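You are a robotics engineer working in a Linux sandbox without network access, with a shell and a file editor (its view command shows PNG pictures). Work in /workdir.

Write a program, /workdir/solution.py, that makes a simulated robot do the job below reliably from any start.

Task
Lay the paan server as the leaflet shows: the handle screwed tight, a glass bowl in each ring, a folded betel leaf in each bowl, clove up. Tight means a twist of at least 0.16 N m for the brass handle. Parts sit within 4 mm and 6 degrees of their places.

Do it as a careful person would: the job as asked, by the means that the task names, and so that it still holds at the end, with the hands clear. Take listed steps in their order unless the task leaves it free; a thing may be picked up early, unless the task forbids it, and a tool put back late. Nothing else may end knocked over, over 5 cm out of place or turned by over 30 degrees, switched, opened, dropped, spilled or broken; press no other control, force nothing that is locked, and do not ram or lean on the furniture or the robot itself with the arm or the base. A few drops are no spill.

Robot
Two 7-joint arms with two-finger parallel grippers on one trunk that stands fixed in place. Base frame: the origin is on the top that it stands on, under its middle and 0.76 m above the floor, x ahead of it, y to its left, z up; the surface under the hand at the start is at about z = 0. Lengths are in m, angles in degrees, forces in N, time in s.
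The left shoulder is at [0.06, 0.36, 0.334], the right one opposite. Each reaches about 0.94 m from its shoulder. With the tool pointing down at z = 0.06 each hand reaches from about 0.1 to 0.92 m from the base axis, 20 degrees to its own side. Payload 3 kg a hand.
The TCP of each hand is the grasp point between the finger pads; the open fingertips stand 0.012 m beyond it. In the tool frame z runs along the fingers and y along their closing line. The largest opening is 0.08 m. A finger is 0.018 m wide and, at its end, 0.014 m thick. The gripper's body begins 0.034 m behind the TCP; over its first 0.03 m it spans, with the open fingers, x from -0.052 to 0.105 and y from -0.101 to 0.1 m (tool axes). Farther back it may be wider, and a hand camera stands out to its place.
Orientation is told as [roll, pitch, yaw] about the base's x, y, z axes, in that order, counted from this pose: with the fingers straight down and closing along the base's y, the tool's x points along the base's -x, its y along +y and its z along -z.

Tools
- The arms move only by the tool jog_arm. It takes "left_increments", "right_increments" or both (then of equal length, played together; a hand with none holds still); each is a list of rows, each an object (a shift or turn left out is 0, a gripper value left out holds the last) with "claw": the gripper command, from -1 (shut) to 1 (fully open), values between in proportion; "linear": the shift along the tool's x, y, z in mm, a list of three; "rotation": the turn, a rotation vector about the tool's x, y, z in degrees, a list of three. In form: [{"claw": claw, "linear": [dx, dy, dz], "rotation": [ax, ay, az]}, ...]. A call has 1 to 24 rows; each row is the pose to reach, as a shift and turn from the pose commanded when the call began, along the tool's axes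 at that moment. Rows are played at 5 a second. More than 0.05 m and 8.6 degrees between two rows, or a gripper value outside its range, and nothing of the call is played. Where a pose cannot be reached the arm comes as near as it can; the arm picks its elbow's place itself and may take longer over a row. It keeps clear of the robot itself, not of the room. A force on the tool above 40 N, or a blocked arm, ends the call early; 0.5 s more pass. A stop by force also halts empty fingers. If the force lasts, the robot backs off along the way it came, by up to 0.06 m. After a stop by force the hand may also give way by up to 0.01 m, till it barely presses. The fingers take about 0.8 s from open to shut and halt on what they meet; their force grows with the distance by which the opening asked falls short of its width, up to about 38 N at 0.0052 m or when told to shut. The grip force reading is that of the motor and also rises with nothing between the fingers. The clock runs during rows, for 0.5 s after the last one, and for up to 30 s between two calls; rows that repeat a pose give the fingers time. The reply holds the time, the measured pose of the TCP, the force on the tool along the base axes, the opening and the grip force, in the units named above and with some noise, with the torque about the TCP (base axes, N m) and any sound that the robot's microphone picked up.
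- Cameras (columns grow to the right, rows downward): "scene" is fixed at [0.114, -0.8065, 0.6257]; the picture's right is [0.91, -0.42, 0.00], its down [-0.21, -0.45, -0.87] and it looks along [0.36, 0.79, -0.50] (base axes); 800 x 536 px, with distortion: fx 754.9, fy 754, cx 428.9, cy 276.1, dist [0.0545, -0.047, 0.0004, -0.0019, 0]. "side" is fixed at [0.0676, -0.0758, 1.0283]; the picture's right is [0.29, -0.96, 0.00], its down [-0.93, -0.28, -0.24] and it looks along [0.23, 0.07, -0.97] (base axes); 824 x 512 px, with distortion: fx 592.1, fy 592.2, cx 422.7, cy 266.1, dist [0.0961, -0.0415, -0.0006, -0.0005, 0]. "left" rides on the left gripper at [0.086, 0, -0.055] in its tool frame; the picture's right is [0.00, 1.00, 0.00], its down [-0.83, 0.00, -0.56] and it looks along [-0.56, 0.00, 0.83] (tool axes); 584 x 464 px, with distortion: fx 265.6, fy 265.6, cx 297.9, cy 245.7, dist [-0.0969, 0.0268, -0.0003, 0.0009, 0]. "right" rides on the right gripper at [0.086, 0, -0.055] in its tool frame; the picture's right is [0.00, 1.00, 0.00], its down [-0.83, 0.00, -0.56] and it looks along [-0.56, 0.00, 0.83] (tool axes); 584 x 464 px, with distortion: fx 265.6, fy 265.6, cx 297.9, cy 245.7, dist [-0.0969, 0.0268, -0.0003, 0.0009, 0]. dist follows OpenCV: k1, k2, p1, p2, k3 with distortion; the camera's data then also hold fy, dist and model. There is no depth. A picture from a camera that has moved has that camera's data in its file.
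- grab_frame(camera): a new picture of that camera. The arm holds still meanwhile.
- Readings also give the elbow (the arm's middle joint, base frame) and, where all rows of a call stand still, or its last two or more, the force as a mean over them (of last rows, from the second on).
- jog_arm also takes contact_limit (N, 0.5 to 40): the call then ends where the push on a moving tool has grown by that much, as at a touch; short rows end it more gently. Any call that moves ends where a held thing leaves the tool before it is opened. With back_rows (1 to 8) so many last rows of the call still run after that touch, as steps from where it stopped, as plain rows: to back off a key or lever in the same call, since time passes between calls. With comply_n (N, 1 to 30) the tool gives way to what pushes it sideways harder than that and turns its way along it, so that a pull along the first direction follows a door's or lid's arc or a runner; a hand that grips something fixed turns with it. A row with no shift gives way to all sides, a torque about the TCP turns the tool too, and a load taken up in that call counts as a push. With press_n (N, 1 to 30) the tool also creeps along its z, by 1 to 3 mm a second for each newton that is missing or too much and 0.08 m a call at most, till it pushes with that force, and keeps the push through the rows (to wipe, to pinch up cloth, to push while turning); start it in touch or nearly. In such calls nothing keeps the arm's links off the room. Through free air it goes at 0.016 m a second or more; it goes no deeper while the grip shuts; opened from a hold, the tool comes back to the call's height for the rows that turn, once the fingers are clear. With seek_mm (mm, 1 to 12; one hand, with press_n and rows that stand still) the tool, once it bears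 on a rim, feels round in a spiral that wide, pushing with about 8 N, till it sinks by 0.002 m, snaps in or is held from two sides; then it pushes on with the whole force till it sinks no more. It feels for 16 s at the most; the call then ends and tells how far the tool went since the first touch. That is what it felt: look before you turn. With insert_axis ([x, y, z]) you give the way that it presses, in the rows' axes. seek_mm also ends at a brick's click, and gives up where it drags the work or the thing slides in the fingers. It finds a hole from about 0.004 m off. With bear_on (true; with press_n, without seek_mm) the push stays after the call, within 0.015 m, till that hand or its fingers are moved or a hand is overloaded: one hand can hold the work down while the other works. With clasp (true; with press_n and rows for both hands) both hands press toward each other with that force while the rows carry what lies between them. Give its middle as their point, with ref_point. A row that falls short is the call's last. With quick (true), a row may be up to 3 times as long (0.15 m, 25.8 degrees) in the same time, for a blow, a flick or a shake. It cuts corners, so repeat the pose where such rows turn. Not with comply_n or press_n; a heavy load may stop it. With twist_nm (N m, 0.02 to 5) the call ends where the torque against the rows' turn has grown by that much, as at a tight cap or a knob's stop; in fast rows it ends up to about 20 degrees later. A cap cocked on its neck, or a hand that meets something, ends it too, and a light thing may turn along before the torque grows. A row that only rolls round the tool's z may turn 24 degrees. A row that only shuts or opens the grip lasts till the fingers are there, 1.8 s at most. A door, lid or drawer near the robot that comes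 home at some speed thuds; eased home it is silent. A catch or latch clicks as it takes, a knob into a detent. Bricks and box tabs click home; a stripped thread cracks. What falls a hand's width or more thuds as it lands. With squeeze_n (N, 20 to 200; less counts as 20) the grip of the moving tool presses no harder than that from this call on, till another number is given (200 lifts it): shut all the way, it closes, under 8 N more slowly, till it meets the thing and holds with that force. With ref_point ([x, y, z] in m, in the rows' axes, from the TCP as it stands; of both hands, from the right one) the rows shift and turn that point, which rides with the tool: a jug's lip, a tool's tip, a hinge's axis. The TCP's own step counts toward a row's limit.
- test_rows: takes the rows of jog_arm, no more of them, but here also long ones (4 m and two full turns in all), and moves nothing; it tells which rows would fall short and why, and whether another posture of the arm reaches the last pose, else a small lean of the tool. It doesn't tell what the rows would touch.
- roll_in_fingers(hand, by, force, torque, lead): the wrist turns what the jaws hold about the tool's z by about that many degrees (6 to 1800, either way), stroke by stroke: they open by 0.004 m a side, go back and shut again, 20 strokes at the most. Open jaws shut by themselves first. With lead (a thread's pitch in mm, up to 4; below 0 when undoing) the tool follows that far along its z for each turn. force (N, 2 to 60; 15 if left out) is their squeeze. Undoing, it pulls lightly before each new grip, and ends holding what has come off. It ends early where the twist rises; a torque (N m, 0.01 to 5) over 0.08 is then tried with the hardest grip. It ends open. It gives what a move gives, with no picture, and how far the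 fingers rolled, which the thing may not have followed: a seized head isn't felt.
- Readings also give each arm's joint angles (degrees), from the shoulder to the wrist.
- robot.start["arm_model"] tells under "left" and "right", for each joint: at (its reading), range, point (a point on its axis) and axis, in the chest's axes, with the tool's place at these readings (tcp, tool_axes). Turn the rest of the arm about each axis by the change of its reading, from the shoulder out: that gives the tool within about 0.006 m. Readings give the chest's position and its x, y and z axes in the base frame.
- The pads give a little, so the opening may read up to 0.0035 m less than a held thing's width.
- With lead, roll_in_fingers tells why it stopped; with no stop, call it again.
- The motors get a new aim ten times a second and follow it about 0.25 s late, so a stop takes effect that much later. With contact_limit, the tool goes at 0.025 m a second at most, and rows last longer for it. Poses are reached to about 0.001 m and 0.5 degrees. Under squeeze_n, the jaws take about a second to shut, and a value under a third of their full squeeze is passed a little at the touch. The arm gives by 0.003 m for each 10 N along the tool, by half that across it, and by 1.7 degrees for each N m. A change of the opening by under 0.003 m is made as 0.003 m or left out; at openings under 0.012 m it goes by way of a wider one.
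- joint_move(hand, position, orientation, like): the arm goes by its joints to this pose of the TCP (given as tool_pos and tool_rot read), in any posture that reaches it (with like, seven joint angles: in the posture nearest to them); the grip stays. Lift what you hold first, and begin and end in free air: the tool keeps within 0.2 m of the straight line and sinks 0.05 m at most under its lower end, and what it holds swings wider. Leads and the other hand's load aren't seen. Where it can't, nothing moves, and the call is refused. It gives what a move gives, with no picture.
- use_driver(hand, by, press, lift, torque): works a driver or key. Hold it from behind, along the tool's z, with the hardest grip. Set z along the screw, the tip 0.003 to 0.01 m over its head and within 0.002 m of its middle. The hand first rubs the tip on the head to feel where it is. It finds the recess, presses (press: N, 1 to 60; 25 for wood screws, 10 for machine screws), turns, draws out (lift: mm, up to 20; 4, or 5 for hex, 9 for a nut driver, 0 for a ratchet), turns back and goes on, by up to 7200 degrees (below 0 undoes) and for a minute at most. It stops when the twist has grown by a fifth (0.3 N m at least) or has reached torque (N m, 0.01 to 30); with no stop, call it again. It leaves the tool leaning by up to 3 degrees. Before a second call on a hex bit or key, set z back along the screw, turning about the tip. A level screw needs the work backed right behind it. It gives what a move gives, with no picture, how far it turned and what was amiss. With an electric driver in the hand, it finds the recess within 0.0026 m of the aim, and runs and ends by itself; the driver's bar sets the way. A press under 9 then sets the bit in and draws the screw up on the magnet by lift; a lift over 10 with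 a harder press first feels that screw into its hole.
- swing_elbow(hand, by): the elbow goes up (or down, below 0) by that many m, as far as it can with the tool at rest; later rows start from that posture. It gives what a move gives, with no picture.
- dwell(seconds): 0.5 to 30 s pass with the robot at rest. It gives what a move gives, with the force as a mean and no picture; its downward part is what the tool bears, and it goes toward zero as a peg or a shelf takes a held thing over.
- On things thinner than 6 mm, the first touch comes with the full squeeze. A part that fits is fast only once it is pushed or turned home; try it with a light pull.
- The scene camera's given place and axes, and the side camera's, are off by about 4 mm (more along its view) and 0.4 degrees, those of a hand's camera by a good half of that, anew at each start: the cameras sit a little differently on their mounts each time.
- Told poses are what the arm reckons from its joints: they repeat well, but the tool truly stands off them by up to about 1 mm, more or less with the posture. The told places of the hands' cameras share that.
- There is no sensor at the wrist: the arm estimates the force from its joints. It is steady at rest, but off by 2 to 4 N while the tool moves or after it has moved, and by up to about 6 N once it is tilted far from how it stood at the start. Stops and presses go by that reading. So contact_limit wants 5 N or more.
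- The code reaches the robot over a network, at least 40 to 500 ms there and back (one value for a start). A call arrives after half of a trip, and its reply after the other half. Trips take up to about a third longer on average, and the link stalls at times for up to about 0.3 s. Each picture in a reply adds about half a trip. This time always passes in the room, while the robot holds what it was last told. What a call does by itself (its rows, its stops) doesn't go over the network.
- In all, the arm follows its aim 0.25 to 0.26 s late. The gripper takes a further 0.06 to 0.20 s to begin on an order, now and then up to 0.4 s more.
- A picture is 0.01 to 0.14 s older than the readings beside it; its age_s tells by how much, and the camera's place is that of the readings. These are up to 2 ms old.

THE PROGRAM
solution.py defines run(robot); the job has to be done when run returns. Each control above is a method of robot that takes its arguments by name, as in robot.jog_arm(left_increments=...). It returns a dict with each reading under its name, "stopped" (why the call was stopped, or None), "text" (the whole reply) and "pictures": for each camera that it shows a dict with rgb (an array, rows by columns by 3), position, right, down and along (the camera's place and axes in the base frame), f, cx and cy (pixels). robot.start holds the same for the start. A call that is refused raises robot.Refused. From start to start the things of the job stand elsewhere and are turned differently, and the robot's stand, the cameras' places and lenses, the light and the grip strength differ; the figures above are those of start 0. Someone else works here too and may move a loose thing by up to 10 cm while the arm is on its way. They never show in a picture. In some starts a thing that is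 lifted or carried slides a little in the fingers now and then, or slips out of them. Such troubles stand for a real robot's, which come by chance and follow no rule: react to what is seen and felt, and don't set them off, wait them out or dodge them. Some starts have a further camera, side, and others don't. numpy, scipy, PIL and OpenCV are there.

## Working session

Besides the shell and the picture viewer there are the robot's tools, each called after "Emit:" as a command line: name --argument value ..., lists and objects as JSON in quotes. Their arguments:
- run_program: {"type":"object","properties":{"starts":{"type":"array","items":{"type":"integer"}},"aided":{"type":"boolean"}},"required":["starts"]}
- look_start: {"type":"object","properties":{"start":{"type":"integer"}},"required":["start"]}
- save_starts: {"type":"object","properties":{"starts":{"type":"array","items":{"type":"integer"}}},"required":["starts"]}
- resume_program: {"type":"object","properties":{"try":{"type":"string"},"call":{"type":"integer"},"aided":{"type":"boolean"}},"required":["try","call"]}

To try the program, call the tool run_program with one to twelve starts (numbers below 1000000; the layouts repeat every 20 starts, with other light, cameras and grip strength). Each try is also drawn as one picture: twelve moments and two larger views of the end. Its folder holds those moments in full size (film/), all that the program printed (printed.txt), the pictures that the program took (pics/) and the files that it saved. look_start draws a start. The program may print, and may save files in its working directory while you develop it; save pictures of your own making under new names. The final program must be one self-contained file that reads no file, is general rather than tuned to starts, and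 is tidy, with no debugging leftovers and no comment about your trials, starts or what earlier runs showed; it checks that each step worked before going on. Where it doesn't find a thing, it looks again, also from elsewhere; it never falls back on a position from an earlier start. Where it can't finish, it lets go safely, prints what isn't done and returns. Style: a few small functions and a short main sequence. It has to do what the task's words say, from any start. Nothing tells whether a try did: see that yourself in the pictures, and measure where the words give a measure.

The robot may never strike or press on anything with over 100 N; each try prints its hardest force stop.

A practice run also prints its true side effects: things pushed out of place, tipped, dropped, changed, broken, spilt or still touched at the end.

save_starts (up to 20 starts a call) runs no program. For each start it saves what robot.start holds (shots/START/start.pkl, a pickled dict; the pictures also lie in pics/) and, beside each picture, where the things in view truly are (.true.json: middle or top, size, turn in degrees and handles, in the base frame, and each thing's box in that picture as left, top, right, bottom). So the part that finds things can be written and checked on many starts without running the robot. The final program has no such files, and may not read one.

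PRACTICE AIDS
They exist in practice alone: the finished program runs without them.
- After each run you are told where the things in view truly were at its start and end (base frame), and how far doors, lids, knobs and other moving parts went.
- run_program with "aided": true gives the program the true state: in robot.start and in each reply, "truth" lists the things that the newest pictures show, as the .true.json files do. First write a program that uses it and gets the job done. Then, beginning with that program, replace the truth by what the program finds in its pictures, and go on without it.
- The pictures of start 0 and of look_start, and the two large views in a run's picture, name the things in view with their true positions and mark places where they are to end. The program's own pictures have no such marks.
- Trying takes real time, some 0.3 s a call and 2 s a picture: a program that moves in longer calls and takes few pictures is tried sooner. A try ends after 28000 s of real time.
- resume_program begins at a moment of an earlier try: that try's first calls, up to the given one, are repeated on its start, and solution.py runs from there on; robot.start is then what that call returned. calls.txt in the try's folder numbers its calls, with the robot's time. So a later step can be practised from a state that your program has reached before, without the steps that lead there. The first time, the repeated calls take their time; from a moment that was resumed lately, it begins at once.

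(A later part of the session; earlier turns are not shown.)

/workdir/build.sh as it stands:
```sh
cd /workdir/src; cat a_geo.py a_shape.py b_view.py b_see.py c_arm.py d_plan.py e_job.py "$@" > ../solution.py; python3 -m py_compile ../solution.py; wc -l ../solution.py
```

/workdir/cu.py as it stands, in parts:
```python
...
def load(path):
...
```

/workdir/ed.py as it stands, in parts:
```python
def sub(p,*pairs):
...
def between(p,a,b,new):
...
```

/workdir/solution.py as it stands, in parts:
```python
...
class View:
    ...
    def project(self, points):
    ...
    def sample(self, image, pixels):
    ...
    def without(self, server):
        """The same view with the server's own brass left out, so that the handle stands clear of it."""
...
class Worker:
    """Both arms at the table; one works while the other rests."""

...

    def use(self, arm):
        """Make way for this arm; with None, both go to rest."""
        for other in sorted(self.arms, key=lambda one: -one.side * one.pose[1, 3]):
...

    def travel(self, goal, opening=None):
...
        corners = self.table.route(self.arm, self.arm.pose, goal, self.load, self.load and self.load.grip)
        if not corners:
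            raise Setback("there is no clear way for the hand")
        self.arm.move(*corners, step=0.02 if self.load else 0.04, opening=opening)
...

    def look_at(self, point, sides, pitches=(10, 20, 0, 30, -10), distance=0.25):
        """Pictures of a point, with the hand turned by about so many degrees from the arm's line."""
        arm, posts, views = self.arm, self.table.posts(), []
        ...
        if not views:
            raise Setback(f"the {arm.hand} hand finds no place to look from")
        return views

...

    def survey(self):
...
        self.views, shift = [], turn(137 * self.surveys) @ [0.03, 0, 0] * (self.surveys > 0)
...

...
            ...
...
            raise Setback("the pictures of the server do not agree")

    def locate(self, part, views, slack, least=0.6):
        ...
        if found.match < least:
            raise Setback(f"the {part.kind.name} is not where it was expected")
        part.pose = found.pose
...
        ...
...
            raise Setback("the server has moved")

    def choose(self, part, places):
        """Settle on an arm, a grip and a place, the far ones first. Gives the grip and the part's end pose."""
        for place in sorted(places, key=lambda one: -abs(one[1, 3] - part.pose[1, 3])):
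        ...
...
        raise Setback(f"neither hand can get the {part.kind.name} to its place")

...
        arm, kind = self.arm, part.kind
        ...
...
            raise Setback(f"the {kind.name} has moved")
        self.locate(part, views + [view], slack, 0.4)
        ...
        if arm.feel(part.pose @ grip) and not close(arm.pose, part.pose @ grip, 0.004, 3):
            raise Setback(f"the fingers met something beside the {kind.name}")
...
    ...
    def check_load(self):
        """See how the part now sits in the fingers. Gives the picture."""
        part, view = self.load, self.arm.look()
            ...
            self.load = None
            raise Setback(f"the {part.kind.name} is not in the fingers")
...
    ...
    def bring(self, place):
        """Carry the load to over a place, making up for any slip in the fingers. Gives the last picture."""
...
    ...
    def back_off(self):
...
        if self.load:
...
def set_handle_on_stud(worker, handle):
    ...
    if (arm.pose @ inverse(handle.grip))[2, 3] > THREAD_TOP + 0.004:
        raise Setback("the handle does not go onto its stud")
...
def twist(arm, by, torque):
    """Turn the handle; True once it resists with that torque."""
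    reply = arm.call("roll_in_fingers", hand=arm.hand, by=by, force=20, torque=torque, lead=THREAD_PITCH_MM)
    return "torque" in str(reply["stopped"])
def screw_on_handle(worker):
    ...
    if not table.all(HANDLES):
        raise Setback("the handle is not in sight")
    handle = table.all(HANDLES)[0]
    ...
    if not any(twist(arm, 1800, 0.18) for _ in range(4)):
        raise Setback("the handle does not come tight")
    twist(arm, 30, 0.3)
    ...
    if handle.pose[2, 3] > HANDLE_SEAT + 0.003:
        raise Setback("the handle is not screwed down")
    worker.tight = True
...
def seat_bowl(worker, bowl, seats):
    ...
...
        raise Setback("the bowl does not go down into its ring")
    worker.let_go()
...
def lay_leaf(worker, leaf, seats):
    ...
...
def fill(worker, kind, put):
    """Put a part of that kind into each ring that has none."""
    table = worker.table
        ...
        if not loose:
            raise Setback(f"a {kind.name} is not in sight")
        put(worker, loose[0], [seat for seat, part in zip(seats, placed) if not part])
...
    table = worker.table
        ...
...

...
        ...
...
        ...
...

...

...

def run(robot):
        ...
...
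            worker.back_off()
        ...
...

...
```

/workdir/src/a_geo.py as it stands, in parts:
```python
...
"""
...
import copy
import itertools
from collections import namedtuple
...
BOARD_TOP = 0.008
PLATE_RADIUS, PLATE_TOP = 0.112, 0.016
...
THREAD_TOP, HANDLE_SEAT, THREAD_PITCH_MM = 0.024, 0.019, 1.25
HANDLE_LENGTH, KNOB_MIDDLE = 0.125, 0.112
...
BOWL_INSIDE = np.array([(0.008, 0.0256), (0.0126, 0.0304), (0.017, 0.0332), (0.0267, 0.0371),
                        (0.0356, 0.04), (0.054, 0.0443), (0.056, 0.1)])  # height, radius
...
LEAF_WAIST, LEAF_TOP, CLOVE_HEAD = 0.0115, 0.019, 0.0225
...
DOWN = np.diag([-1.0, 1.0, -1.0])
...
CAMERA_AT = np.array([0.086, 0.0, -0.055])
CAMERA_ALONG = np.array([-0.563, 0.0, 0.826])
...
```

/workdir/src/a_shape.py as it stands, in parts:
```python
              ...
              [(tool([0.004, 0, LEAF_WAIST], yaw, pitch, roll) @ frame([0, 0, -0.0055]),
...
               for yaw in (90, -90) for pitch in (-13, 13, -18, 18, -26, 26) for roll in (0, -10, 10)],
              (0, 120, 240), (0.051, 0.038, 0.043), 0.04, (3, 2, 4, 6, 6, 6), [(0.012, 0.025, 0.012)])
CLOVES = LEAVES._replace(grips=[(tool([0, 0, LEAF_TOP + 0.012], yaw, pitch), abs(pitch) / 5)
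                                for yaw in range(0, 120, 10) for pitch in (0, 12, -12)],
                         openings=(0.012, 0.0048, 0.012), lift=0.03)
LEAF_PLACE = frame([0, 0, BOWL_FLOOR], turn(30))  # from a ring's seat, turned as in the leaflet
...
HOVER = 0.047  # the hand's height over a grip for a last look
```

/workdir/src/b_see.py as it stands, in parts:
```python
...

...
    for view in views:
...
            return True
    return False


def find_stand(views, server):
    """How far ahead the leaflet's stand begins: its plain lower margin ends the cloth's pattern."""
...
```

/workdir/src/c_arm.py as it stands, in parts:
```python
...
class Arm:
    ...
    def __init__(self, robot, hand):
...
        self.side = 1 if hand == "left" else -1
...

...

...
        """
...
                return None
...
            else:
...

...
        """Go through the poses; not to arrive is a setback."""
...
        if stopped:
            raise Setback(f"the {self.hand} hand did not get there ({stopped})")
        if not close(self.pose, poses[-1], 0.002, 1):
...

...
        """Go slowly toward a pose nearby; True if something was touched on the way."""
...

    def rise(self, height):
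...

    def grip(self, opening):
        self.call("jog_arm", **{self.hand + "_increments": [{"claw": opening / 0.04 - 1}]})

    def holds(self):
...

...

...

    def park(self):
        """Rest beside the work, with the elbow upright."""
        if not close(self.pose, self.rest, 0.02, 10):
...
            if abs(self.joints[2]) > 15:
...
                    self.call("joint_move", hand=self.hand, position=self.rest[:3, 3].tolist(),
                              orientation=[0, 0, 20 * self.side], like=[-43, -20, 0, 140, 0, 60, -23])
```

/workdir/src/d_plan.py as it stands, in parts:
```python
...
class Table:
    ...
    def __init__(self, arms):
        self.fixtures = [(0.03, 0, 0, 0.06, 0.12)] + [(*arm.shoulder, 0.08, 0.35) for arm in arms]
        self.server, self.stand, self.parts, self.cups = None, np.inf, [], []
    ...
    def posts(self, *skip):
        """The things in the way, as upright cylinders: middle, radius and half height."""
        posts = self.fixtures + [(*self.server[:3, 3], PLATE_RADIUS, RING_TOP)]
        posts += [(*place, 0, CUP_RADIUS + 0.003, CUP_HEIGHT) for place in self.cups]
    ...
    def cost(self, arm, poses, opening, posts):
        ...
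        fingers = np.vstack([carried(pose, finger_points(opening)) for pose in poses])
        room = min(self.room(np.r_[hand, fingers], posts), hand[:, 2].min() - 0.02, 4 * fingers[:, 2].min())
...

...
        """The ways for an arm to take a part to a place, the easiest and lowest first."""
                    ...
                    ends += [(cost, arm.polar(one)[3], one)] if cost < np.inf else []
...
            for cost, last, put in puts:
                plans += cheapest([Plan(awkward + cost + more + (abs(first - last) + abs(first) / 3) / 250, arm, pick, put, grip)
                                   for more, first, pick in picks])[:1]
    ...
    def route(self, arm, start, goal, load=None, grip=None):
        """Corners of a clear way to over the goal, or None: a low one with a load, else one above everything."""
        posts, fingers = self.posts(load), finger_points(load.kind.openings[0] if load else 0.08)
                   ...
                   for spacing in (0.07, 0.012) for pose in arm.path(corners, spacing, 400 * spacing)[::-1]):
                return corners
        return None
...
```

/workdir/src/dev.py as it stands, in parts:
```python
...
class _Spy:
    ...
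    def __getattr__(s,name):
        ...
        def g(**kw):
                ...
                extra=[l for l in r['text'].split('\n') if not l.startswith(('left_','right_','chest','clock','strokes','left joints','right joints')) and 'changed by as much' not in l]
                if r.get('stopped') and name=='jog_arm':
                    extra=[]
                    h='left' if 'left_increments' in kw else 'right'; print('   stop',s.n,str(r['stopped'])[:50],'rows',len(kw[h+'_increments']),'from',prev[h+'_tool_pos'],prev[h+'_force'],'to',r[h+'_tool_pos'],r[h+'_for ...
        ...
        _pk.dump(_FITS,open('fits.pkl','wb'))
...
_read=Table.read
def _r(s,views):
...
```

```bash
cd /workdir; python3 - <<'E'
from ed import *
between('c_arm.py','    def move(','    def park','''    def jog(self, steps, opening=None, **options):
        """Play the steps. Gives the reason if the arm did not get to their end.

        A light grip on a soft thing can pass for its loss, so that stop counts only once the fingers have shut.
        """
        for _ in range(12):
            if not steps:
                return None
            stopped = self.call("jog_arm", **self.rows(steps[:24], opening), **options)["stopped"]
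            if stopped and "left the tool" in stopped and self.opening > SHUT:
                steps = steps[np.argmin([np.dot(gap(self.pose, step), [1, 0.003]) for step in steps[:24]]):]
            elif stopped or not close(self.pose, steps[:24][-1], 0.012, 5):
                return stopped or "out of reach"
            else:
                steps = steps[24:]
        return "stopped again and again"

    def move(self, *poses, step=0.035, opening=None, **options):
        """Go through the poses; not to arrive is a setback."""
        stopped = self.jog(self.path([self.pose, *poses], step) or poses[-1:], opening, **options)
        if stopped:
            raise Setback(f"the {self.hand} hand did not get there ({stopped})")
        if not close(self.pose, poses[-1], 0.002, 1):
            self.jog(poses[-1:])

    def feel(self, pose, limit=6.0):
        """Go slowly toward a pose nearby; True if something was touched on the way."""
        return bool(self.jog(self.path([self.pose, pose], 0.004), contact_limit=limit))

    def rise(self, height):
        self.jog(self.path([self.pose, at_least(self.pose, height)], 0.015))

    def grip(self, opening):
        self.call("jog_arm", **{self.hand + "_increments": [{"claw": opening / 0.04 - 1}]})

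    def holds(self):
        return self.opening > SHUT and self.squeeze > 0.9

    def take(self, opening):
        """Close the fingers to an opening, and anew a little further while they do not bear."""
        for closer in (0, 0.0003, 0.0006, 0.001):
            if closer:
                self.grip(opening + 0.007)
            self.grip(opening - closer)
            self.call("dwell", seconds=0.6)
            if self.holds() or not opening:
                return

''')
sub('a_geo.py','CAMERA_AT =','SHUT = 0.0015  # no part is thinner\nCAMERA_AT =')
sub('a_shape.py','(0.054, 0.0385, 0.043)','(0.051, 0.038, 0.043)','(abs(pitch) / 20) ** 2 + abs(roll) / 10)','(pitch / 20) ** 2 + abs(roll) / 10 + 0.3 * (pitch < 0))','openings=(0.014, 0.005, 0.014)','openings=(0.012, 0.0048, 0.012)')
sub('d_plan.py','''4 * fingers[:, 2].min())
        return np.inf if room < 0.001 else 2 * strain ** 2 + 6 * max(0.0, 1 - room / 0.015) ** 2
''','''4 * fingers[:, 2].min())
        low = max(0.0, BOARD_TOP + 0.002 - fingers[:, 2].min())
        return np.inf if room < 0.001 else 2 * strain ** 2 + 6 * max(0.0, 1 - room / 0.015) ** 2 + 300 * low
''','self.robot_posts = [','self.fixtures = [','posts = self.robot_posts +','posts = self.fixtures +')
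sub('b_see.py','def find_stand(','''def shows_clove(views, leaf):
    """Whether a dull spot stands out of the green where a leaf that is the right way up has its clove."""
    for view in views:
        spots = view.project(carried(leaf, lathe((0.001, CLOVE_HEAD), (0.002, CLOVE_HEAD), count=12)))
        around = view.project(carried(leaf, circle(0.008, LEAF_TOP)))
        dull = view.sample(view.shade, spots) < np.median(view.sample(view.shade, around)) + 0.25
        if np.mean(dull & (view.sample(view.green, spots) < 0.4)) > 0.2:
            return True
    return False


def find_stand(''')
E
cat > src/e_job.py <<'E'


# ---------------------------------------------------------------- looking and carrying

class Worker:
    """Both arms at the table; one works while the other rests."""

    def __init__(self, robot):
        self.arms = [Arm(robot, "left"), Arm(robot, "right")]
        self.table, self.arm, self.load = Table(self.arms), None, None
        self.views, self.surveys, self.blocked, self.tight = [], 0, [], False

    def use(self, arm):
        """Make way for this arm; with None, both go to rest."""
        for other in sorted(self.arms, key=lambda one: -one.side * one.pose[1, 3]):
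            if other is not arm:
                other.park()
        self.arm = arm

    def travel(self, goal, opening=None):
        """Go over or round everything known, and come down on guard."""
        corners = self.table.route(self.arm, self.arm.pose, goal, self.load, self.load and self.load.grip)
        if not corners:
            raise Setback("there is no clear way for the hand")
        self.arm.move(*corners, step=0.02 if self.load else 0.04, opening=opening)
        if not close(corners[-1], goal, 0.001, 1):
            self.arm.move(goal, step=0.005, contact_limit=15)

    def look_at(self, point, sides, pitches=(10, 20, 0, 30, -10), distance=0.25):
        """Pictures of a point, with the hand turned by about so many degrees from the arm's line."""
        arm, posts, views = self.arm, self.table.posts(), []
        for side in sides:
            yaw = bearing(point - arm.shoulder) + side * arm.side
            options = [(aimed(point, distance + back, yaw + more, pitch), 0.1 * rank + abs(more) / 50 + 10 * back)
                       for rank, pitch in enumerate(pitches) for more in (0, 25, -25) for back in (0, 0.05)]
            costs = [extra + self.table.cost(arm, [pose], 0.08, posts) for pose, extra in options]
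            for index in np.argsort(costs)[:8]:
                pose = options[index][0]
                way = costs[index] < np.inf and self.table.route(arm, arm.pose, pose)
                if way and arm.reaches(*way, pose):
                    self.travel(pose, 0.08)
                    views.append(arm.look())
                    break
        if not views:
            raise Setback(f"the {arm.hand} hand finds no place to look from")
        return views

    def look_closely(self, pose):
        """Pictures of a low part from two sides, by the hand that gets there more easily."""
        point = pose[:3, 3] + [0, 0, 0.015]
        self.use(min(self.arms, key=lambda arm: arm.strain(tool(point, bearing(point - arm.shoulder)))
                     - 0.3 * (arm is self.arm)))
        return self.look_at(point, (40, -50), (20, 28, 10, 0), 0.22)

    def survey(self):
        """Look over the whole table, each time from other places."""
        self.views, shift = [], turn(137 * self.surveys) @ [0.03, 0, 0] * (self.surveys > 0)
        self.surveys += 1
        for arm in sorted(self.arms, key=lambda one: one is not self.arm):
            self.use(arm)
            for x, y in ((0.37, 0.22), (0.44, 0.08)):
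                arm.move(arm.aloft(), tool([x, 0.03 + y * arm.side, 0.33] + shift, 0, 34), opening=0.08)
                self.views.append(arm.look())
            if not arm.calibrated:
                self.calibrate(self.views[-2:])
        self.table.read(self.views)

    def calibrate(self, views):
        """Fit the camera's true place on its hand to pictures of the server from several sides."""
        self.table.find_server(views)
        views = views + self.look_at(carried(self.table.server, [0, 0, 0.025]), (70, 0, -70))
        found = fit(views, SERVER, self.table.server, (30, 30, 1, 0.2, 0.2, 30), calibrate=True)
        self.arm.calibrated = found.match > 0.55
        if not self.arm.calibrated:
            self.arm.mount = np.eye(4)
            raise Setback("the pictures of the server do not agree")

    def locate(self, part, views, slack, least=0.6):
        found = fit(views, part.kind.shape, part.pose, slack)
        if found.match < least:
            raise Setback(f"the {part.kind.name} is not where it was expected")
        part.pose = found.pose

    def check_server(self, views):
        found = fit(views, SERVER, self.table.server, UPRIGHT)
        if found.match < 0.15 or not close(found.pose, self.table.server, 0.0025, 2):
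            raise Setback("the server has moved")

    def choose(self, part, places):
        """Settle on an arm, a grip and a place, the far ones first. Gives the grip and the part's end pose."""
        for place in sorted(places, key=lambda one: -abs(one[1, 3] - part.pose[1, 3])):
            options = filter(None, [self.table.plans(arm, part, place, self.blocked) for arm in self.arms])
            for plans in sorted(options, key=lambda some: some[0].cost + 0.4 * (some[0].arm is not self.arm)):
                self.use(plans[0].arm)
                for _, arm, pick, put, _ in plans[:12]:
                    above = [at_least(pose, OVER_ALL) for pose in (arm.pose, pick, put)]
                    if arm.reaches(above[0], above[1], pick, above[1], above[2], put):
                        grip = inverse(part.pose) @ pick
                        return grip, put @ inverse(grip)
        self.blocked.clear()
        raise Setback(f"neither hand can get the {part.kind.name} to its place")

    def grasp(self, part, grip, views, slack):
        """Look again from just above the part, go down round it and close the fingers."""
        arm, kind = self.arm, part.kind
        self.travel(raised(part.pose @ grip, HOVER), kind.openings[0])
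        view = arm.look()
        self.blocked.append(part.pose @ grip)
        if not close(fit([view], kind.shape, part.pose, slack).pose, part.pose, 0.008, 15):
            raise Setback(f"the {kind.name} has moved")
        self.locate(part, views + [view], slack, 0.4)
        self.locate(part, [view], np.minimum(slack, 0.5), 0.45)
        arm.move(raised(part.pose @ grip, 0.03), step=0.01)
        if arm.feel(part.pose @ grip) and not close(arm.pose, part.pose @ grip, 0.004, 3):
            raise Setback(f"the fingers met something beside the {kind.name}")
        self.blocked.pop()
        arm.take(kind.openings[1])

    def pick_up(self, part, grip, views, slack):
        self.grasp(part, grip, views, slack)
        self.load, part.grip, part.first_grip = part, grip, grip
        self.arm.move(raised(self.arm.pose, 0.03), step=0.006)
        self.check_load()

    def check_load(self):
        """See how the part now sits in the fingers. Gives the picture."""
        part, view = self.load, self.arm.look()
        found = find_held(view.without(self.table.server) if part.kind is HANDLES else view,
                          part.kind.shape, part.first_grip, part.kind.play)
        if not self.arm.holds() and (found.match < 0.4 or self.arm.opening < SHUT):
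            self.load = None
            raise Setback(f"the {part.kind.name} is not in the fingers")
        if found.match > 0.65:
            part.grip = inverse(found.pose) @ view.tool
        return view

    def bring(self, place):
        """Carry the load to over a place, making up for any slip in the fingers. Gives the last picture."""
        above = raised(place, self.load.kind.lift)
        for _ in range(3):
            self.travel(above @ self.load.grip)
            view = self.check_load()
            if close(view.tool, above @ self.load.grip, 0.004, 5):
                break
        self.travel(above @ self.load.grip)
        return view

    def let_go(self):
        part, self.load = self.load, None
        part.pose = self.arm.pose @ inverse(part.grip)
        self.arm.grip(part.kind.openings[2])

    def back_off(self):
        """Put anything still held back where it came from, else down where it is, and raise the hand."""
        if self.load:
            try:
                self.arm.rise(self.arm.pose[2, 3] + 0.015)
                self.check_load()
                self.bring(self.load.pose)
            except Setback as setback:
                print(setback)
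        if self.load:
            self.arm.feel(raised(self.arm.pose, (self.load.pose @ self.load.grip - self.arm.pose)[2, 3]))
            self.let_go()
        if self.arm:
            self.arm.rise(OVER_ALL)


# ---------------------------------------------------------------- the steps

def set_handle_on_stud(worker, handle):
    table = worker.table
    grip, place = worker.choose(handle, [raised(table.server, THREAD_TOP)])
    arm = worker.arm
    worker.pick_up(handle, grip, worker.views, (5, 5, 3, 2, 2, 0))
    worker.check_server([worker.bring(place)])
    arm.feel(raised(place @ handle.grip, -0.004))
    if (arm.pose @ inverse(handle.grip))[2, 3] > THREAD_TOP + 0.004:
        arm.call("jog_arm", seek_mm=5, press_n=8, insert_axis=(-arm.pose[2, :3]).tolist(), **arm.rows([arm.pose] * 3))
    if (arm.pose @ inverse(handle.grip))[2, 3] > THREAD_TOP + 0.004:
        raise Setback("the handle does not go onto its stud")
    if tilt(handle.pose) < 20:
        table.fixtures.append((*handle.pose[:3, 3], 0.004, 0.011))  # the peg that it stood on
    worker.let_go()


def twist(arm, by, torque):
    """Turn the handle; True once it resists with that torque."""
    reply = arm.call("roll_in_fingers", hand=arm.hand, by=by, force=20, torque=torque, lead=THREAD_PITCH_MM)
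    return "torque" in str(reply["stopped"])


def screw_on_handle(worker):
    table = worker.table
    if not table.all(HANDLES):
        raise Setback("the handle is not in sight")
    handle = table.all(HANDLES)[0]
    if apart(handle.pose, table.server) > 0.006 or tilt(handle.pose) > 20:
        worker.tight = False
        set_handle_on_stud(worker, handle)
    if worker.tight:
        return
    arm = worker.arm
    yaw = bearing(table.server[:3, 3] - arm.shoulder) - 45 * arm.side
    square = tool(carried(table.server, [0, 0, min(handle.pose[2, 3], THREAD_TOP) + KNOB_MIDDLE]), yaw)
    worker.travel(raised(square, HOVER), 0.05)
    worker.locate(handle, [arm.look().without(table.server)], (1, 1, 3, 1, 1, 0), 0.45)
    arm.feel(square)
    if not any(twist(arm, 1800, 0.18) for _ in range(4)):
        raise Setback("the handle does not come tight")
    twist(arm, 30, 0.3)
    arm.move(raised(square, HOVER), opening=0.05)
    handle.pose, view = raised(table.server, HANDLE_SEAT), arm.look()
    worker.locate(handle, [view.without(table.server)], (0.5, 0.5, 4, 0, 0, 0), 0.45)
    if handle.pose[2, 3] > HANDLE_SEAT + 0.003:
        raise Setback("the handle is not screwed down")
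    worker.tight = True
    worker.check_server([view])


def seat_bowl(worker, bowl, seats):
    grip, place = worker.choose(bowl, seats)
    arm = worker.arm
    worker.pick_up(bowl, grip, worker.views, (5, 5, 5, 0.7, 0.7, 0))
    worker.check_server([worker.bring(place)])
    arm.feel(raised(place @ bowl.grip, -0.008))
    if (arm.pose @ inverse(bowl.grip))[2, 3] > PLATE_TOP + 0.008:
        raise Setback("the bowl does not go down into its ring")
    worker.let_go()
    arm.move(raised(arm.pose, HOVER), step=0.01)
    bowl.pose = place
    worker.locate(bowl, [arm.look()], (3, 3, 0.5, 0, 0, 0), 0.3)


def leaf_place(table, seat):
    """Where a leaf belongs: as near the middle of its bowl as of its ring."""
    shift = (table.at(BOWLS, seat).pose - seat)[:3, 3] * [0.5, 0.5, 0]
    return frame(shift) @ seat @ LEAF_PLACE


def lowest_release(hand, bowl):
    """The lowest tool pose over this one at which the opened fingers still clear the glass."""
    inward = (bowl.pose - hand @ frame([0, 0, 0.012]))[:3, 3] * [1, 1, 0]
    hand = frame(inward * 0.001 / max(np.linalg.norm(inward), 0.001)) @ hand
    fingers = carried(hand, finger_points(LEAVES.openings[2]))
    radii = np.linalg.norm(fingers[:, :2] - bowl.pose[:2, 3], axis=1) + 0.0005
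    return raised(hand, np.max(np.interp(radii, *BOWL_INSIDE.T[::-1]) + PLATE_TOP - fingers[:, 2]))


def lay_leaf(worker, leaf, seats):
    table, views = worker.table, worker.look_closely(leaf.pose)
    worker.locate(leaf, views, LYING, 0.65)
    if not shows_clove(views, leaf.pose):
        raise Setback("a leaf does not show its clove")
    grip, place = worker.choose(leaf, [raised(leaf_place(table, seat), 0.025) for seat in seats])
    arm = worker.arm
    worker.pick_up(leaf, grip, views, (5, 5, 4, 8, 8, 8))
    worker.check_server([worker.bring(place)])
    arm.feel(lowest_release(place @ leaf.grip, table.at(BOWLS, place)), 8)
    worker.let_go()
    arm.move(raised(arm.pose, 0.04), step=0.01)


def straighten_leaf(worker, leaf, place, views):
    """Take a leaf that lies in its bowl by the clove, and set it down in its place."""
    clove = Part(CLOVES, leaf.pose)
    worker.table.parts.remove(leaf)
    grip, place = worker.choose(clove, [place])
    arm = worker.arm
    worker.grasp(clove, grip, views, (3, 3, 0.3, 2, 2, 5))
    try:
        arm.move(raised(arm.pose, 0.003), raised(place @ grip, 0.003), raised(place @ grip, 0.0005), step=0.002)
    finally:
        arm.grip(CLOVES.openings[2])
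    arm.move(raised(arm.pose, 0.04), step=0.01)
    leaf.pose = place
    worker.table.parts.append(leaf)


def fill(worker, kind, put):
    """Put a part of that kind into each ring that has none."""
    table = worker.table
    for _ in range(3):
        seats = ring_seats(table.server)
        placed = [table.at(kind, seat, 0.02) for seat in seats]
        loose = sorted((part for part in table.all(kind) if part not in placed), key=lambda part: part.pose[0, 3])
        if all(placed):
            return
        if not loose:
            raise Setback(f"a {kind.name} is not in sight")
        put(worker, loose[0], [seat for seat, part in zip(seats, placed) if not part])


def seat_bowls(worker):
    """Fill the rings, then measure each bowl and seat it anew if it is off."""
    table = worker.table
    fill(worker, BOWLS, seat_bowl)
    for _ in range(4):
        worker.views = worker.look_at(carried(table.server, [0, 0, 0.05]), (60, -60), (20, 28, 10), 0.25)
        worker.check_server(worker.views)
        for bowl in table.all(BOWLS):
            worker.locate(bowl, worker.views, (5, 5, 1, 0, 0, 0), 0.4)
        off = [seat for seat in ring_seats(table.server) if not table.at(BOWLS, seat, 0.003)]
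        if not off:
            return
        seat_bowl(worker, min(table.all(BOWLS), key=lambda bowl: apart(bowl.pose, off[0])), off[:1])
    raise Setback("a bowl does not sit in its ring")


def check_leaf(worker, seat):
    """Measure the leaf in a bowl, and straighten it if it is off."""
    leaf, place = worker.table.at(LEAVES, seat), leaf_place(worker.table, seat)
    for _ in range(4):
        views = worker.look_closely(place)
        worker.check_server(views)
        found = best_of(fit(views, LEAF, place @ frame(axes=turn(yaw)), (30, 30, 0.5, 8, 8, 40), 0.012)
                        for yaw in (0, 40, -40))
        if found.match < 0.6 or not shows_clove(views, found.pose):
            raise Setback("a bowl shows no leaf with its clove up")
        leaf.pose = found.pose
        if any(close(leaf.pose, place @ frame(axes=turn(yaw)), 0.0025, 4) for yaw in LEAVES.turns):
            return
        straighten_leaf(worker, leaf, place, views)
    raise Setback("a leaf does not stay in its place")


def lay_leaves(worker):
    fill(worker, LEAVES, lay_leaf)
    for seat in ring_seats(worker.table.server):
        check_leaf(worker, seat)


STEPS = {"the handle screwed tight": screw_on_handle,
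         "a bowl in each ring": seat_bowls,
         "a leaf in each bowl": lay_leaves}


def run(robot):
    worker, left = Worker(robot), list(STEPS)
    for _ in range(10):
        try:
            worker.survey()
            left = list(STEPS)
            for name, step in STEPS.items():
                step(worker)
                left.remove(name)
            break
        except (Setback, robot.Refused) as setback:
            print("Setback:", setback)
            worker.back_off()
    try:
        worker.use(None)
    except (Setback, robot.Refused) as setback:
        print("Setback:", setback)
    print("Not done: " + ", ".join(left) if left else "The server is laid.")
E
python3 - <<'E'
from ed import *
sub('a_shape.py','HOVER = 0.047','OVER_ALL = 0.18  # a height at which the empty hand clears the handle\nHOVER = 0.047')
between('c_arm.py','    def park',None,'''    def aloft(self):
        """The pose over this one that clears the things under it, far out the leaflet too."""
        return at_least(self.pose, np.interp(self.pose[0, 3], (0.35, 0.5), (OVER_ALL + 0.02, 0.33)))

    def park(self):
        """Rest beside the work, with the elbow upright."""
        if not close(self.pose, self.rest, 0.02, 10):
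            self.move(self.aloft(), self.rest, step=0.045)
            if abs(self.joints[2]) > 15:
                with contextlib.suppress(self.robot.Refused):
                    self.call("joint_move", hand=self.hand, position=self.rest[:3, 3].tolist(),
                              orientation=[0, 0, 20 * self.side], like=[-43, -20, 0, 140, 0, 60, -23])
''')
sub('c_arm.py','''    MAX_CALLS = 700

''','','self.robot, self.hand, self.calls = robot, hand, 0','self.robot, self.hand = robot, hand','''        self.calls += 1
        if self.calls > self.MAX_CALLS:
            raise TimeoutError("the job takes too many moves")
''','')
sub('a_geo.py','import copy\n','import contextlib\nimport copy\n')
sub('d_plan.py','def plans(self, arm, part, place):','def plans(self, arm, part, place, blocked):',
'''            for cost, last, put in puts:
''','''            picks = [pick for pick in picks if not any(close(pick[2], pose, 0.006, 8) for pose in blocked)]
            for cost, last, put in puts:
''','return corners + [goal]','return corners','"""Corners of a clear way, or None:','"""Corners of a clear way to over the goal, or None:')
sub('dev.py',"_read=Table.read","""_sc=shows_clove
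def shows_clove(views,leaf):
    r=_sc(views,leaf); print(' clove',_SPY.n,r,'yaw %.1f'%(bearing(leaf[:,0])%120),_err(LEAF,leaf,_SPY.truth)); return r
_read=Table.read""","if r.get('stopped') and name=='jog_arm':","if r.get('stopped') and name=='jog_arm':\n                    extra=[]")
E
sh build.sh dev.py; python3 -m pyflakes solution.py 2>/dev/null | head
```

```text
1228 ../solution.py
```

Emit:
run_program --starts '[41,33]' --aided true

```text
start 41: the program ran to its end; ended at 1075 s after 541 calls; force stops 0; side effects: none; picture: runs/015_start41/film.png
truly, at the start (base frame, m): paan server middle [0.255, 0.005, 0.016], turned -90.0 degrees; glass serving bowl middle [0.187, 0.2, 0.035], turned -90.0 degrees; folded betel leaf middle [0.13, -0.153, 0.015], turned 174.0 degrees; glass serving bowl middle [0.305, 0.2, 0.035], turned -50.0 degrees; folded betel leaf middle [0.269, -0.183, 0.02], turned -18.0 degrees; glass serving bowl middle [0.423, 0.2, 0.035], turned -10.0 degrees; folded betel leaf middle [0.344, -0.192, 0.02], turned 29.0 degrees; brass handle middle [0.42, -0.188, 0.071], turned -90.0 degrees; leaflet middle [0.593, -0.03, 0.133], turned -90.0 degrees; lid middle [0.55, -0.43, 0.093], turned -102.0 degrees; steel cup of cardamom pods middle [0.365, -0.385, 0.02], turned -90.0 degrees; steel cup of rock sugar middle [0.42, -0.305, 0.02], turned -90.0 degrees; honey jar middle [0.55, -0.43, 0.048], turned -102.0 degrees; steel cup of fennel seeds middle [0.33, -0.3, 0.02], turned -90.0 degrees; lid middle [0.51, -0.6, 0.059], turned -12.0 degrees; food box middle [0.51, -0.6, 0.03], turned -12.0 degrees
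truly, at the end (base frame, m): paan server middle [0.255, 0.005, 0.016], turned -90.0 degrees; glass serving bowl middle [0.223, -0.05, 0.043], turned 92.0 degrees; folded betel leaf middle [0.215, 0.06, 0.033], turned 148.0 degrees; glass serving bowl middle [0.317, 0.005, 0.043], turned -65.0 degrees; folded betel leaf middle [0.314, 0.007, 0.033], turned 152.0 degrees; glass serving bowl middle [0.222, 0.06, 0.043], turned 4.0 degrees; folded betel leaf middle [0.223, -0.049, 0.033], turned 37.0 degrees; brass handle middle [0.255, 0.005, 0.082], turned -50.0 degrees; lid middle [0.51, -0.6, 0.059], turned -12.0 degrees; side plate middle [0.26, -0.585, 0.01], turned -90.0 degrees; napkin middle [0.26, 0.635, 0.002], its own corners [[0.183, 0.703, 0.001], [0.182, 0.697, 0.002], [0.187, 0.698, 0.003], [0.189, 0.7, 0.004]], 27% lying open; food box middle [0.51, -0.6, 0.03], turned -12.0 degrees; lid middle [0.55, -0.43, 0.093], turned -102.0 degrees; fresh betel leaf middle [0.349, 0.444, 0.005], its own corners [[0.291, 0.461, 0.004], [0.306, 0.402, 0.006], [0.362, 0.412, 0.005], [0.345, 0.479, 0.004]], 100% lying open; steel thali middle [0.32, 0.41, 0.012], turned -90.0 degrees; steel cup of cardamom pods middle [0.365, -0.385, 0.02], turned -90.0 degrees
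rver [254   5   0] t0.0 err [-0.9  0.   0. ] T0
 fit 448 seat_bowls l 2 m0.95 bowl [317   4  17] t0.0 err [ 0.  -0.9  1.4] T0
 fit 448 seat_bowls l 2 m0.85 bowl [223 -50  17] t0.0 err [-0.  -0.3  1. ] T0
 fit 448 seat_bowls l 2 m1.00 bowl [222  60  18] t0.0 err [-0.5 -0.1  1.7] T0
 fit 456 check_server l 2 m0.54 server [255   5   0] t0.0 err [ 0.  -0.1  0. ] T0
 clove 456 True yaw 31.8 leaf [318   5  22] t0.5 err [ 0.5 -0.2  1.4] T0 y-0.2
 fit 466 check_server r 2 m0.53 server [253   5   0] t0.0 err [-1.6  0.1  0. ] T0
 clove 466 True yaw 28.7 leaf [217  58  22] t1.8 err [-0.8 -0.1  1.6] T0 y0.7
Setback: neither hand can get the leaf to its place
 survey 479 6.4s stand 0.496 cups 6 [('h', 254, 4, 20, 0), ('l', 317, 6, 21, 3), ('l', 219, -51, 21, 3), ('l', 219, 57, 22, 3), ('b', 222, -50, 16, 0), ('b', 316, 5, 16, 0), ('b', 220, 59, 16, 0)]
 fit 485 check_server l 2 m0.61 server [254   5   0] t0.0 err [-1.  -0.2  0. ] T0
 fit 485 seat_bowls l 2 m0.85 bowl [223 -50  17] t0.0 err [-0.1 -0.4  0.9] T0
 fit 485 seat_bowls l 2 m0.92 bowl [317   4  17] t0.0 err [-0.2 -1.   1.1] T0
 fit 485 seat_bowls l 2 m0.99 bowl [221  60  18] t0.0 err [-0.5 -0.4  1.5] T0
 fit 493 check_server l 2 m0.57 server [255   5   0] t0.0 err [ 0.1 -0.2  0. ] T0
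 clove 493 True yaw 32.5 leaf [318   5  22] t0.3 err [ 0.3 -0.4  1.3] T0 y0.5
 fit 502 check_server r 2 m0.51 server [253   5   0] t0.0 err [-1.7  0.1  0. ] T0
 clove 502 True yaw 28.5 leaf [217  58  22] t0.8 err [-0.9 -0.3  1.5] T0 y0.5
Setback: neither hand can get the leaf to its place
 survey 513 6.8s stand 0.496 cups 6 [('h', 255, 4, 20, 0), ('l', 318, 6, 22, 4), ('l', 219, 57, 22, 5), ('l', 219, -50, 21, 8), ('b', 317, 4, 16, 0), ('b', 222, -51, 16, 0), ('b', 221, 60, 16, 0)]
 fit 519 check_server l 2 m0.60 server [254   5   0] t0.0 err [-0.9 -0.4  0. ] T0
 fit 519 seat_bowls l 2 m0.88 bowl [317   4  17] t0.0 err [-0.2 -0.9  0.9] T0
 fit 519 seat_bowls l 2 m0.79 bowl [223 -51  17] t0.0 err [-0.  -0.6  0.7] T0
 fit 519 seat_bowls l 2 m0.99 bowl [221  60  18] t0.0 err [-0.6 -0.3  1.5] T0
 fit 527 check_server l 2 m0.54 server [255   5   0] t0.0 err [ 0.2 -0.4  0. ] T0
 clove 527 True yaw 32.7 leaf [318   5  22] t1.8 err [ 0.6 -0.6  1.3] T0 y0.7
 fit 537 check_server r 2 m0.51 server [253   5   0] t0.0 err [-1.7  0.3  0. ] T0
 clove 537 True yaw 28.7 leaf [217  58  22] t1.7 err [-0.9 -0.1  1.5] T0 y0.7
Setback: neither hand can get the leaf to its place
Not done: a leaf in each bowl
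END calls 541 pics 138 clock 1074.6 real 872

start 33: the program ran to its end; ended at 833 s after 374 calls; force stops 0; side effects: none; picture: runs/015_start33/film.png
truly, at the start (base frame, m): paan server middle [0.255, 0.005, 0.016], turned -90.0 degrees; glass serving bowl middle [0.187, 0.2, 0.035], turned -90.0 degrees; folded betel leaf middle [0.14, -0.244, 0.018], turned 49.0 degrees; glass serving bowl middle [0.305, 0.2, 0.035], turned -50.0 degrees; folded betel leaf middle [0.433, -0.048, 0.012], turned 155.0 degrees; glass serving bowl middle [0.423, 0.2, 0.035], turned -10.0 degrees; folded betel leaf middle [0.329, -0.189, 0.02], turned 29.0 degrees; brass handle middle [0.405, -0.185, 0.071], turned -90.0 degrees; leaflet middle [0.603, -0.031, 0.133], turned -90.0 degrees; lid middle [0.55, -0.43, 0.093], turned -102.0 degrees; honey jar middle [0.55, -0.43, 0.048], turned -102.0 degrees; steel cup of cardamom pods middle [0.365, -0.385, 0.02], turned -90.0 degrees; lid middle [0.51, -0.6, 0.059], turned -12.0 degrees; steel cup of rock sugar middle [0.42, -0.305, 0.02], turned -90.0 degrees; food box middle [0.51, -0.6, 0.03], turned -12.0 degrees; steel cup of fennel seeds middle [0.33, -0.3, 0.02], turned -90.0 degrees
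truly, at the end (base frame, m): paan server middle [0.255, 0.005, 0.016], turned -90.0 degrees; glass serving bowl middle [0.221, -0.05, 0.043], turned -178.0 degrees; folded betel leaf middle [0.136, -0.248, 0.018], turned 57.0 degrees; glass serving bowl middle [0.316, 0.005, 0.043], turned -62.0 degrees; folded betel leaf middle [0.433, -0.048, 0.012], turned 155.0 degrees; glass serving bowl middle [0.222, 0.061, 0.043], turned 4.0 degrees; folded betel leaf middle [0.329, -0.189, 0.02], turned 29.0 degrees; brass handle middle [0.255, 0.005, 0.082], turned -107.0 degrees; lid middle [0.51, -0.6, 0.059], turned -12.0 degrees; side plate middle [0.26, -0.585, 0.01], turned -90.0 degrees; napkin middle [0.26, 0.635, 0.002], its own corners [[0.183, 0.703, 0.001], [0.182, 0.697, 0.002], [0.187, 0.698, 0.003], [0.189, 0.7, 0.004]], 27% lying open; food box middle [0.51, -0.6, 0.03], turned -12.0 degrees; water jug middle [0.59, 0.61, 0.105], turned -125.0 degrees; lid middle [0.55, -0.43, 0.093], turned -102.0 degrees; fresh betel leaf middle [0.349, 0.444, 0.005], its own corners [[0.291, 0.461, 0.004], [0.306, 0.402, 0.006], [0.362, 0.412, 0.005], [0.345, 0.479, 0.004]], 100% lying open; steel thali middle [0.32, 0.41, 0.012], turned -90.0 degrees
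0.5] T0
 fit 332 seat_bowls r 2 m0.94 bowl [220 -50  16] t0.0 err [-0.6 -0.   0.2] T0
 fit 332 seat_bowls r 2 m0.85 bowl [221  61  17] t0.0 err [-0.9  0.   0.6] T0
   test: left hand would fall short: row 9, 10 (row 9: the arm would meet the other arm; short by 0.043 m and 3.0 degrees; no clear posture reaches the last pose from here; it does with the tool turned by [-6.0, 14.0, 0.0] degrees about th
   test: left hand would fall short: row 1, 2 (row 1: the arm would meet the other arm; short by 0.034 m and 31.0 degrees; another posture of the arm reaches the last pose)
   test: left hand would fall short: row 1, 2, 3 (row 1: the arm would meet the other arm; short by 0.031 m and 31.0 degrees; no clear posture reaches the last pose from here; it does with the tool turned by [-10.0, -11.0, 0.0] degrees abo
 fit 344 lay_leaf l 2 m0.97 leaf [ 137 -247    5] t27.1 err [-0.1 -0.3 -0.2] T27 y1.8
 clove 344 True yaw 58.8 leaf [ 137 -247    5] t27.1 err [-0.1 -0.3 -0.2] T27 y1.8
Setback: neither hand can get the leaf to its place
 survey 353 5.4s stand 0.507 cups 6 [('h', 254, 5, 20, 0), ('l', 325, -190, 9, 3), ('l', 139, -245, 7, 28), ('l', 438, -50, 0, 6), ('b', 221, -51, 16, 0), ('b', 316, 5, 16, 0), ('b', 221, 60, 16, 0)]
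 fit 359 check_server r 2 m0.60 server [255   5   0] t0.0 err [-0.5 -0.1  0. ] T0
 fit 359 seat_bowls r 2 m0.94 bowl [221 -50  16] t0.0 err [-0.5 -0.2  0.4] T0
 fit 359 seat_bowls r 2 m0.93 bowl [316   5  17] t0.0 err [-0.1 -0.4  0.5] T0
 fit 359 seat_bowls r 2 m0.88 bowl [221  61  17] t0.0 err [-0.7  0.1  0.6] T0
   test: left hand would fall short: row 9, 10 (row 9: the arm would meet the other arm; short by 0.042 m and 3.0 degrees; no clear posture reaches the last pose from here; it does with the tool turned by [-6.0, 14.0, 0.0] degrees about th
   test: left hand would fall short: row 1, 2 (row 1: the arm would meet the other arm; short by 0.02 m and 19.0 degrees; another posture of the arm reaches the last pose)
   test: left hand would fall short: row 1, 2, 3 (row 1: the arm would meet the other arm; short by 0.026 m and 28.0 degrees; no clear posture reaches the last pose from here; it does with the tool turned by [-10.0, -11.0, 0.0] degrees abo
 fit 371 lay_leaf l 2 m0.96 leaf [ 137 -246    5] t27.1 err [-0.2 -0.3  0.2] T27 y1.8
 clove 371 True yaw 58.8 leaf [ 137 -246    5] t27.1 err [-0.2 -0.3  0.2] T27 y1.8
Setback: neither hand can get the leaf to its place
Not done: a leaf in each bowl
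END calls 374 pics 97 clock 833.2 real 700
```

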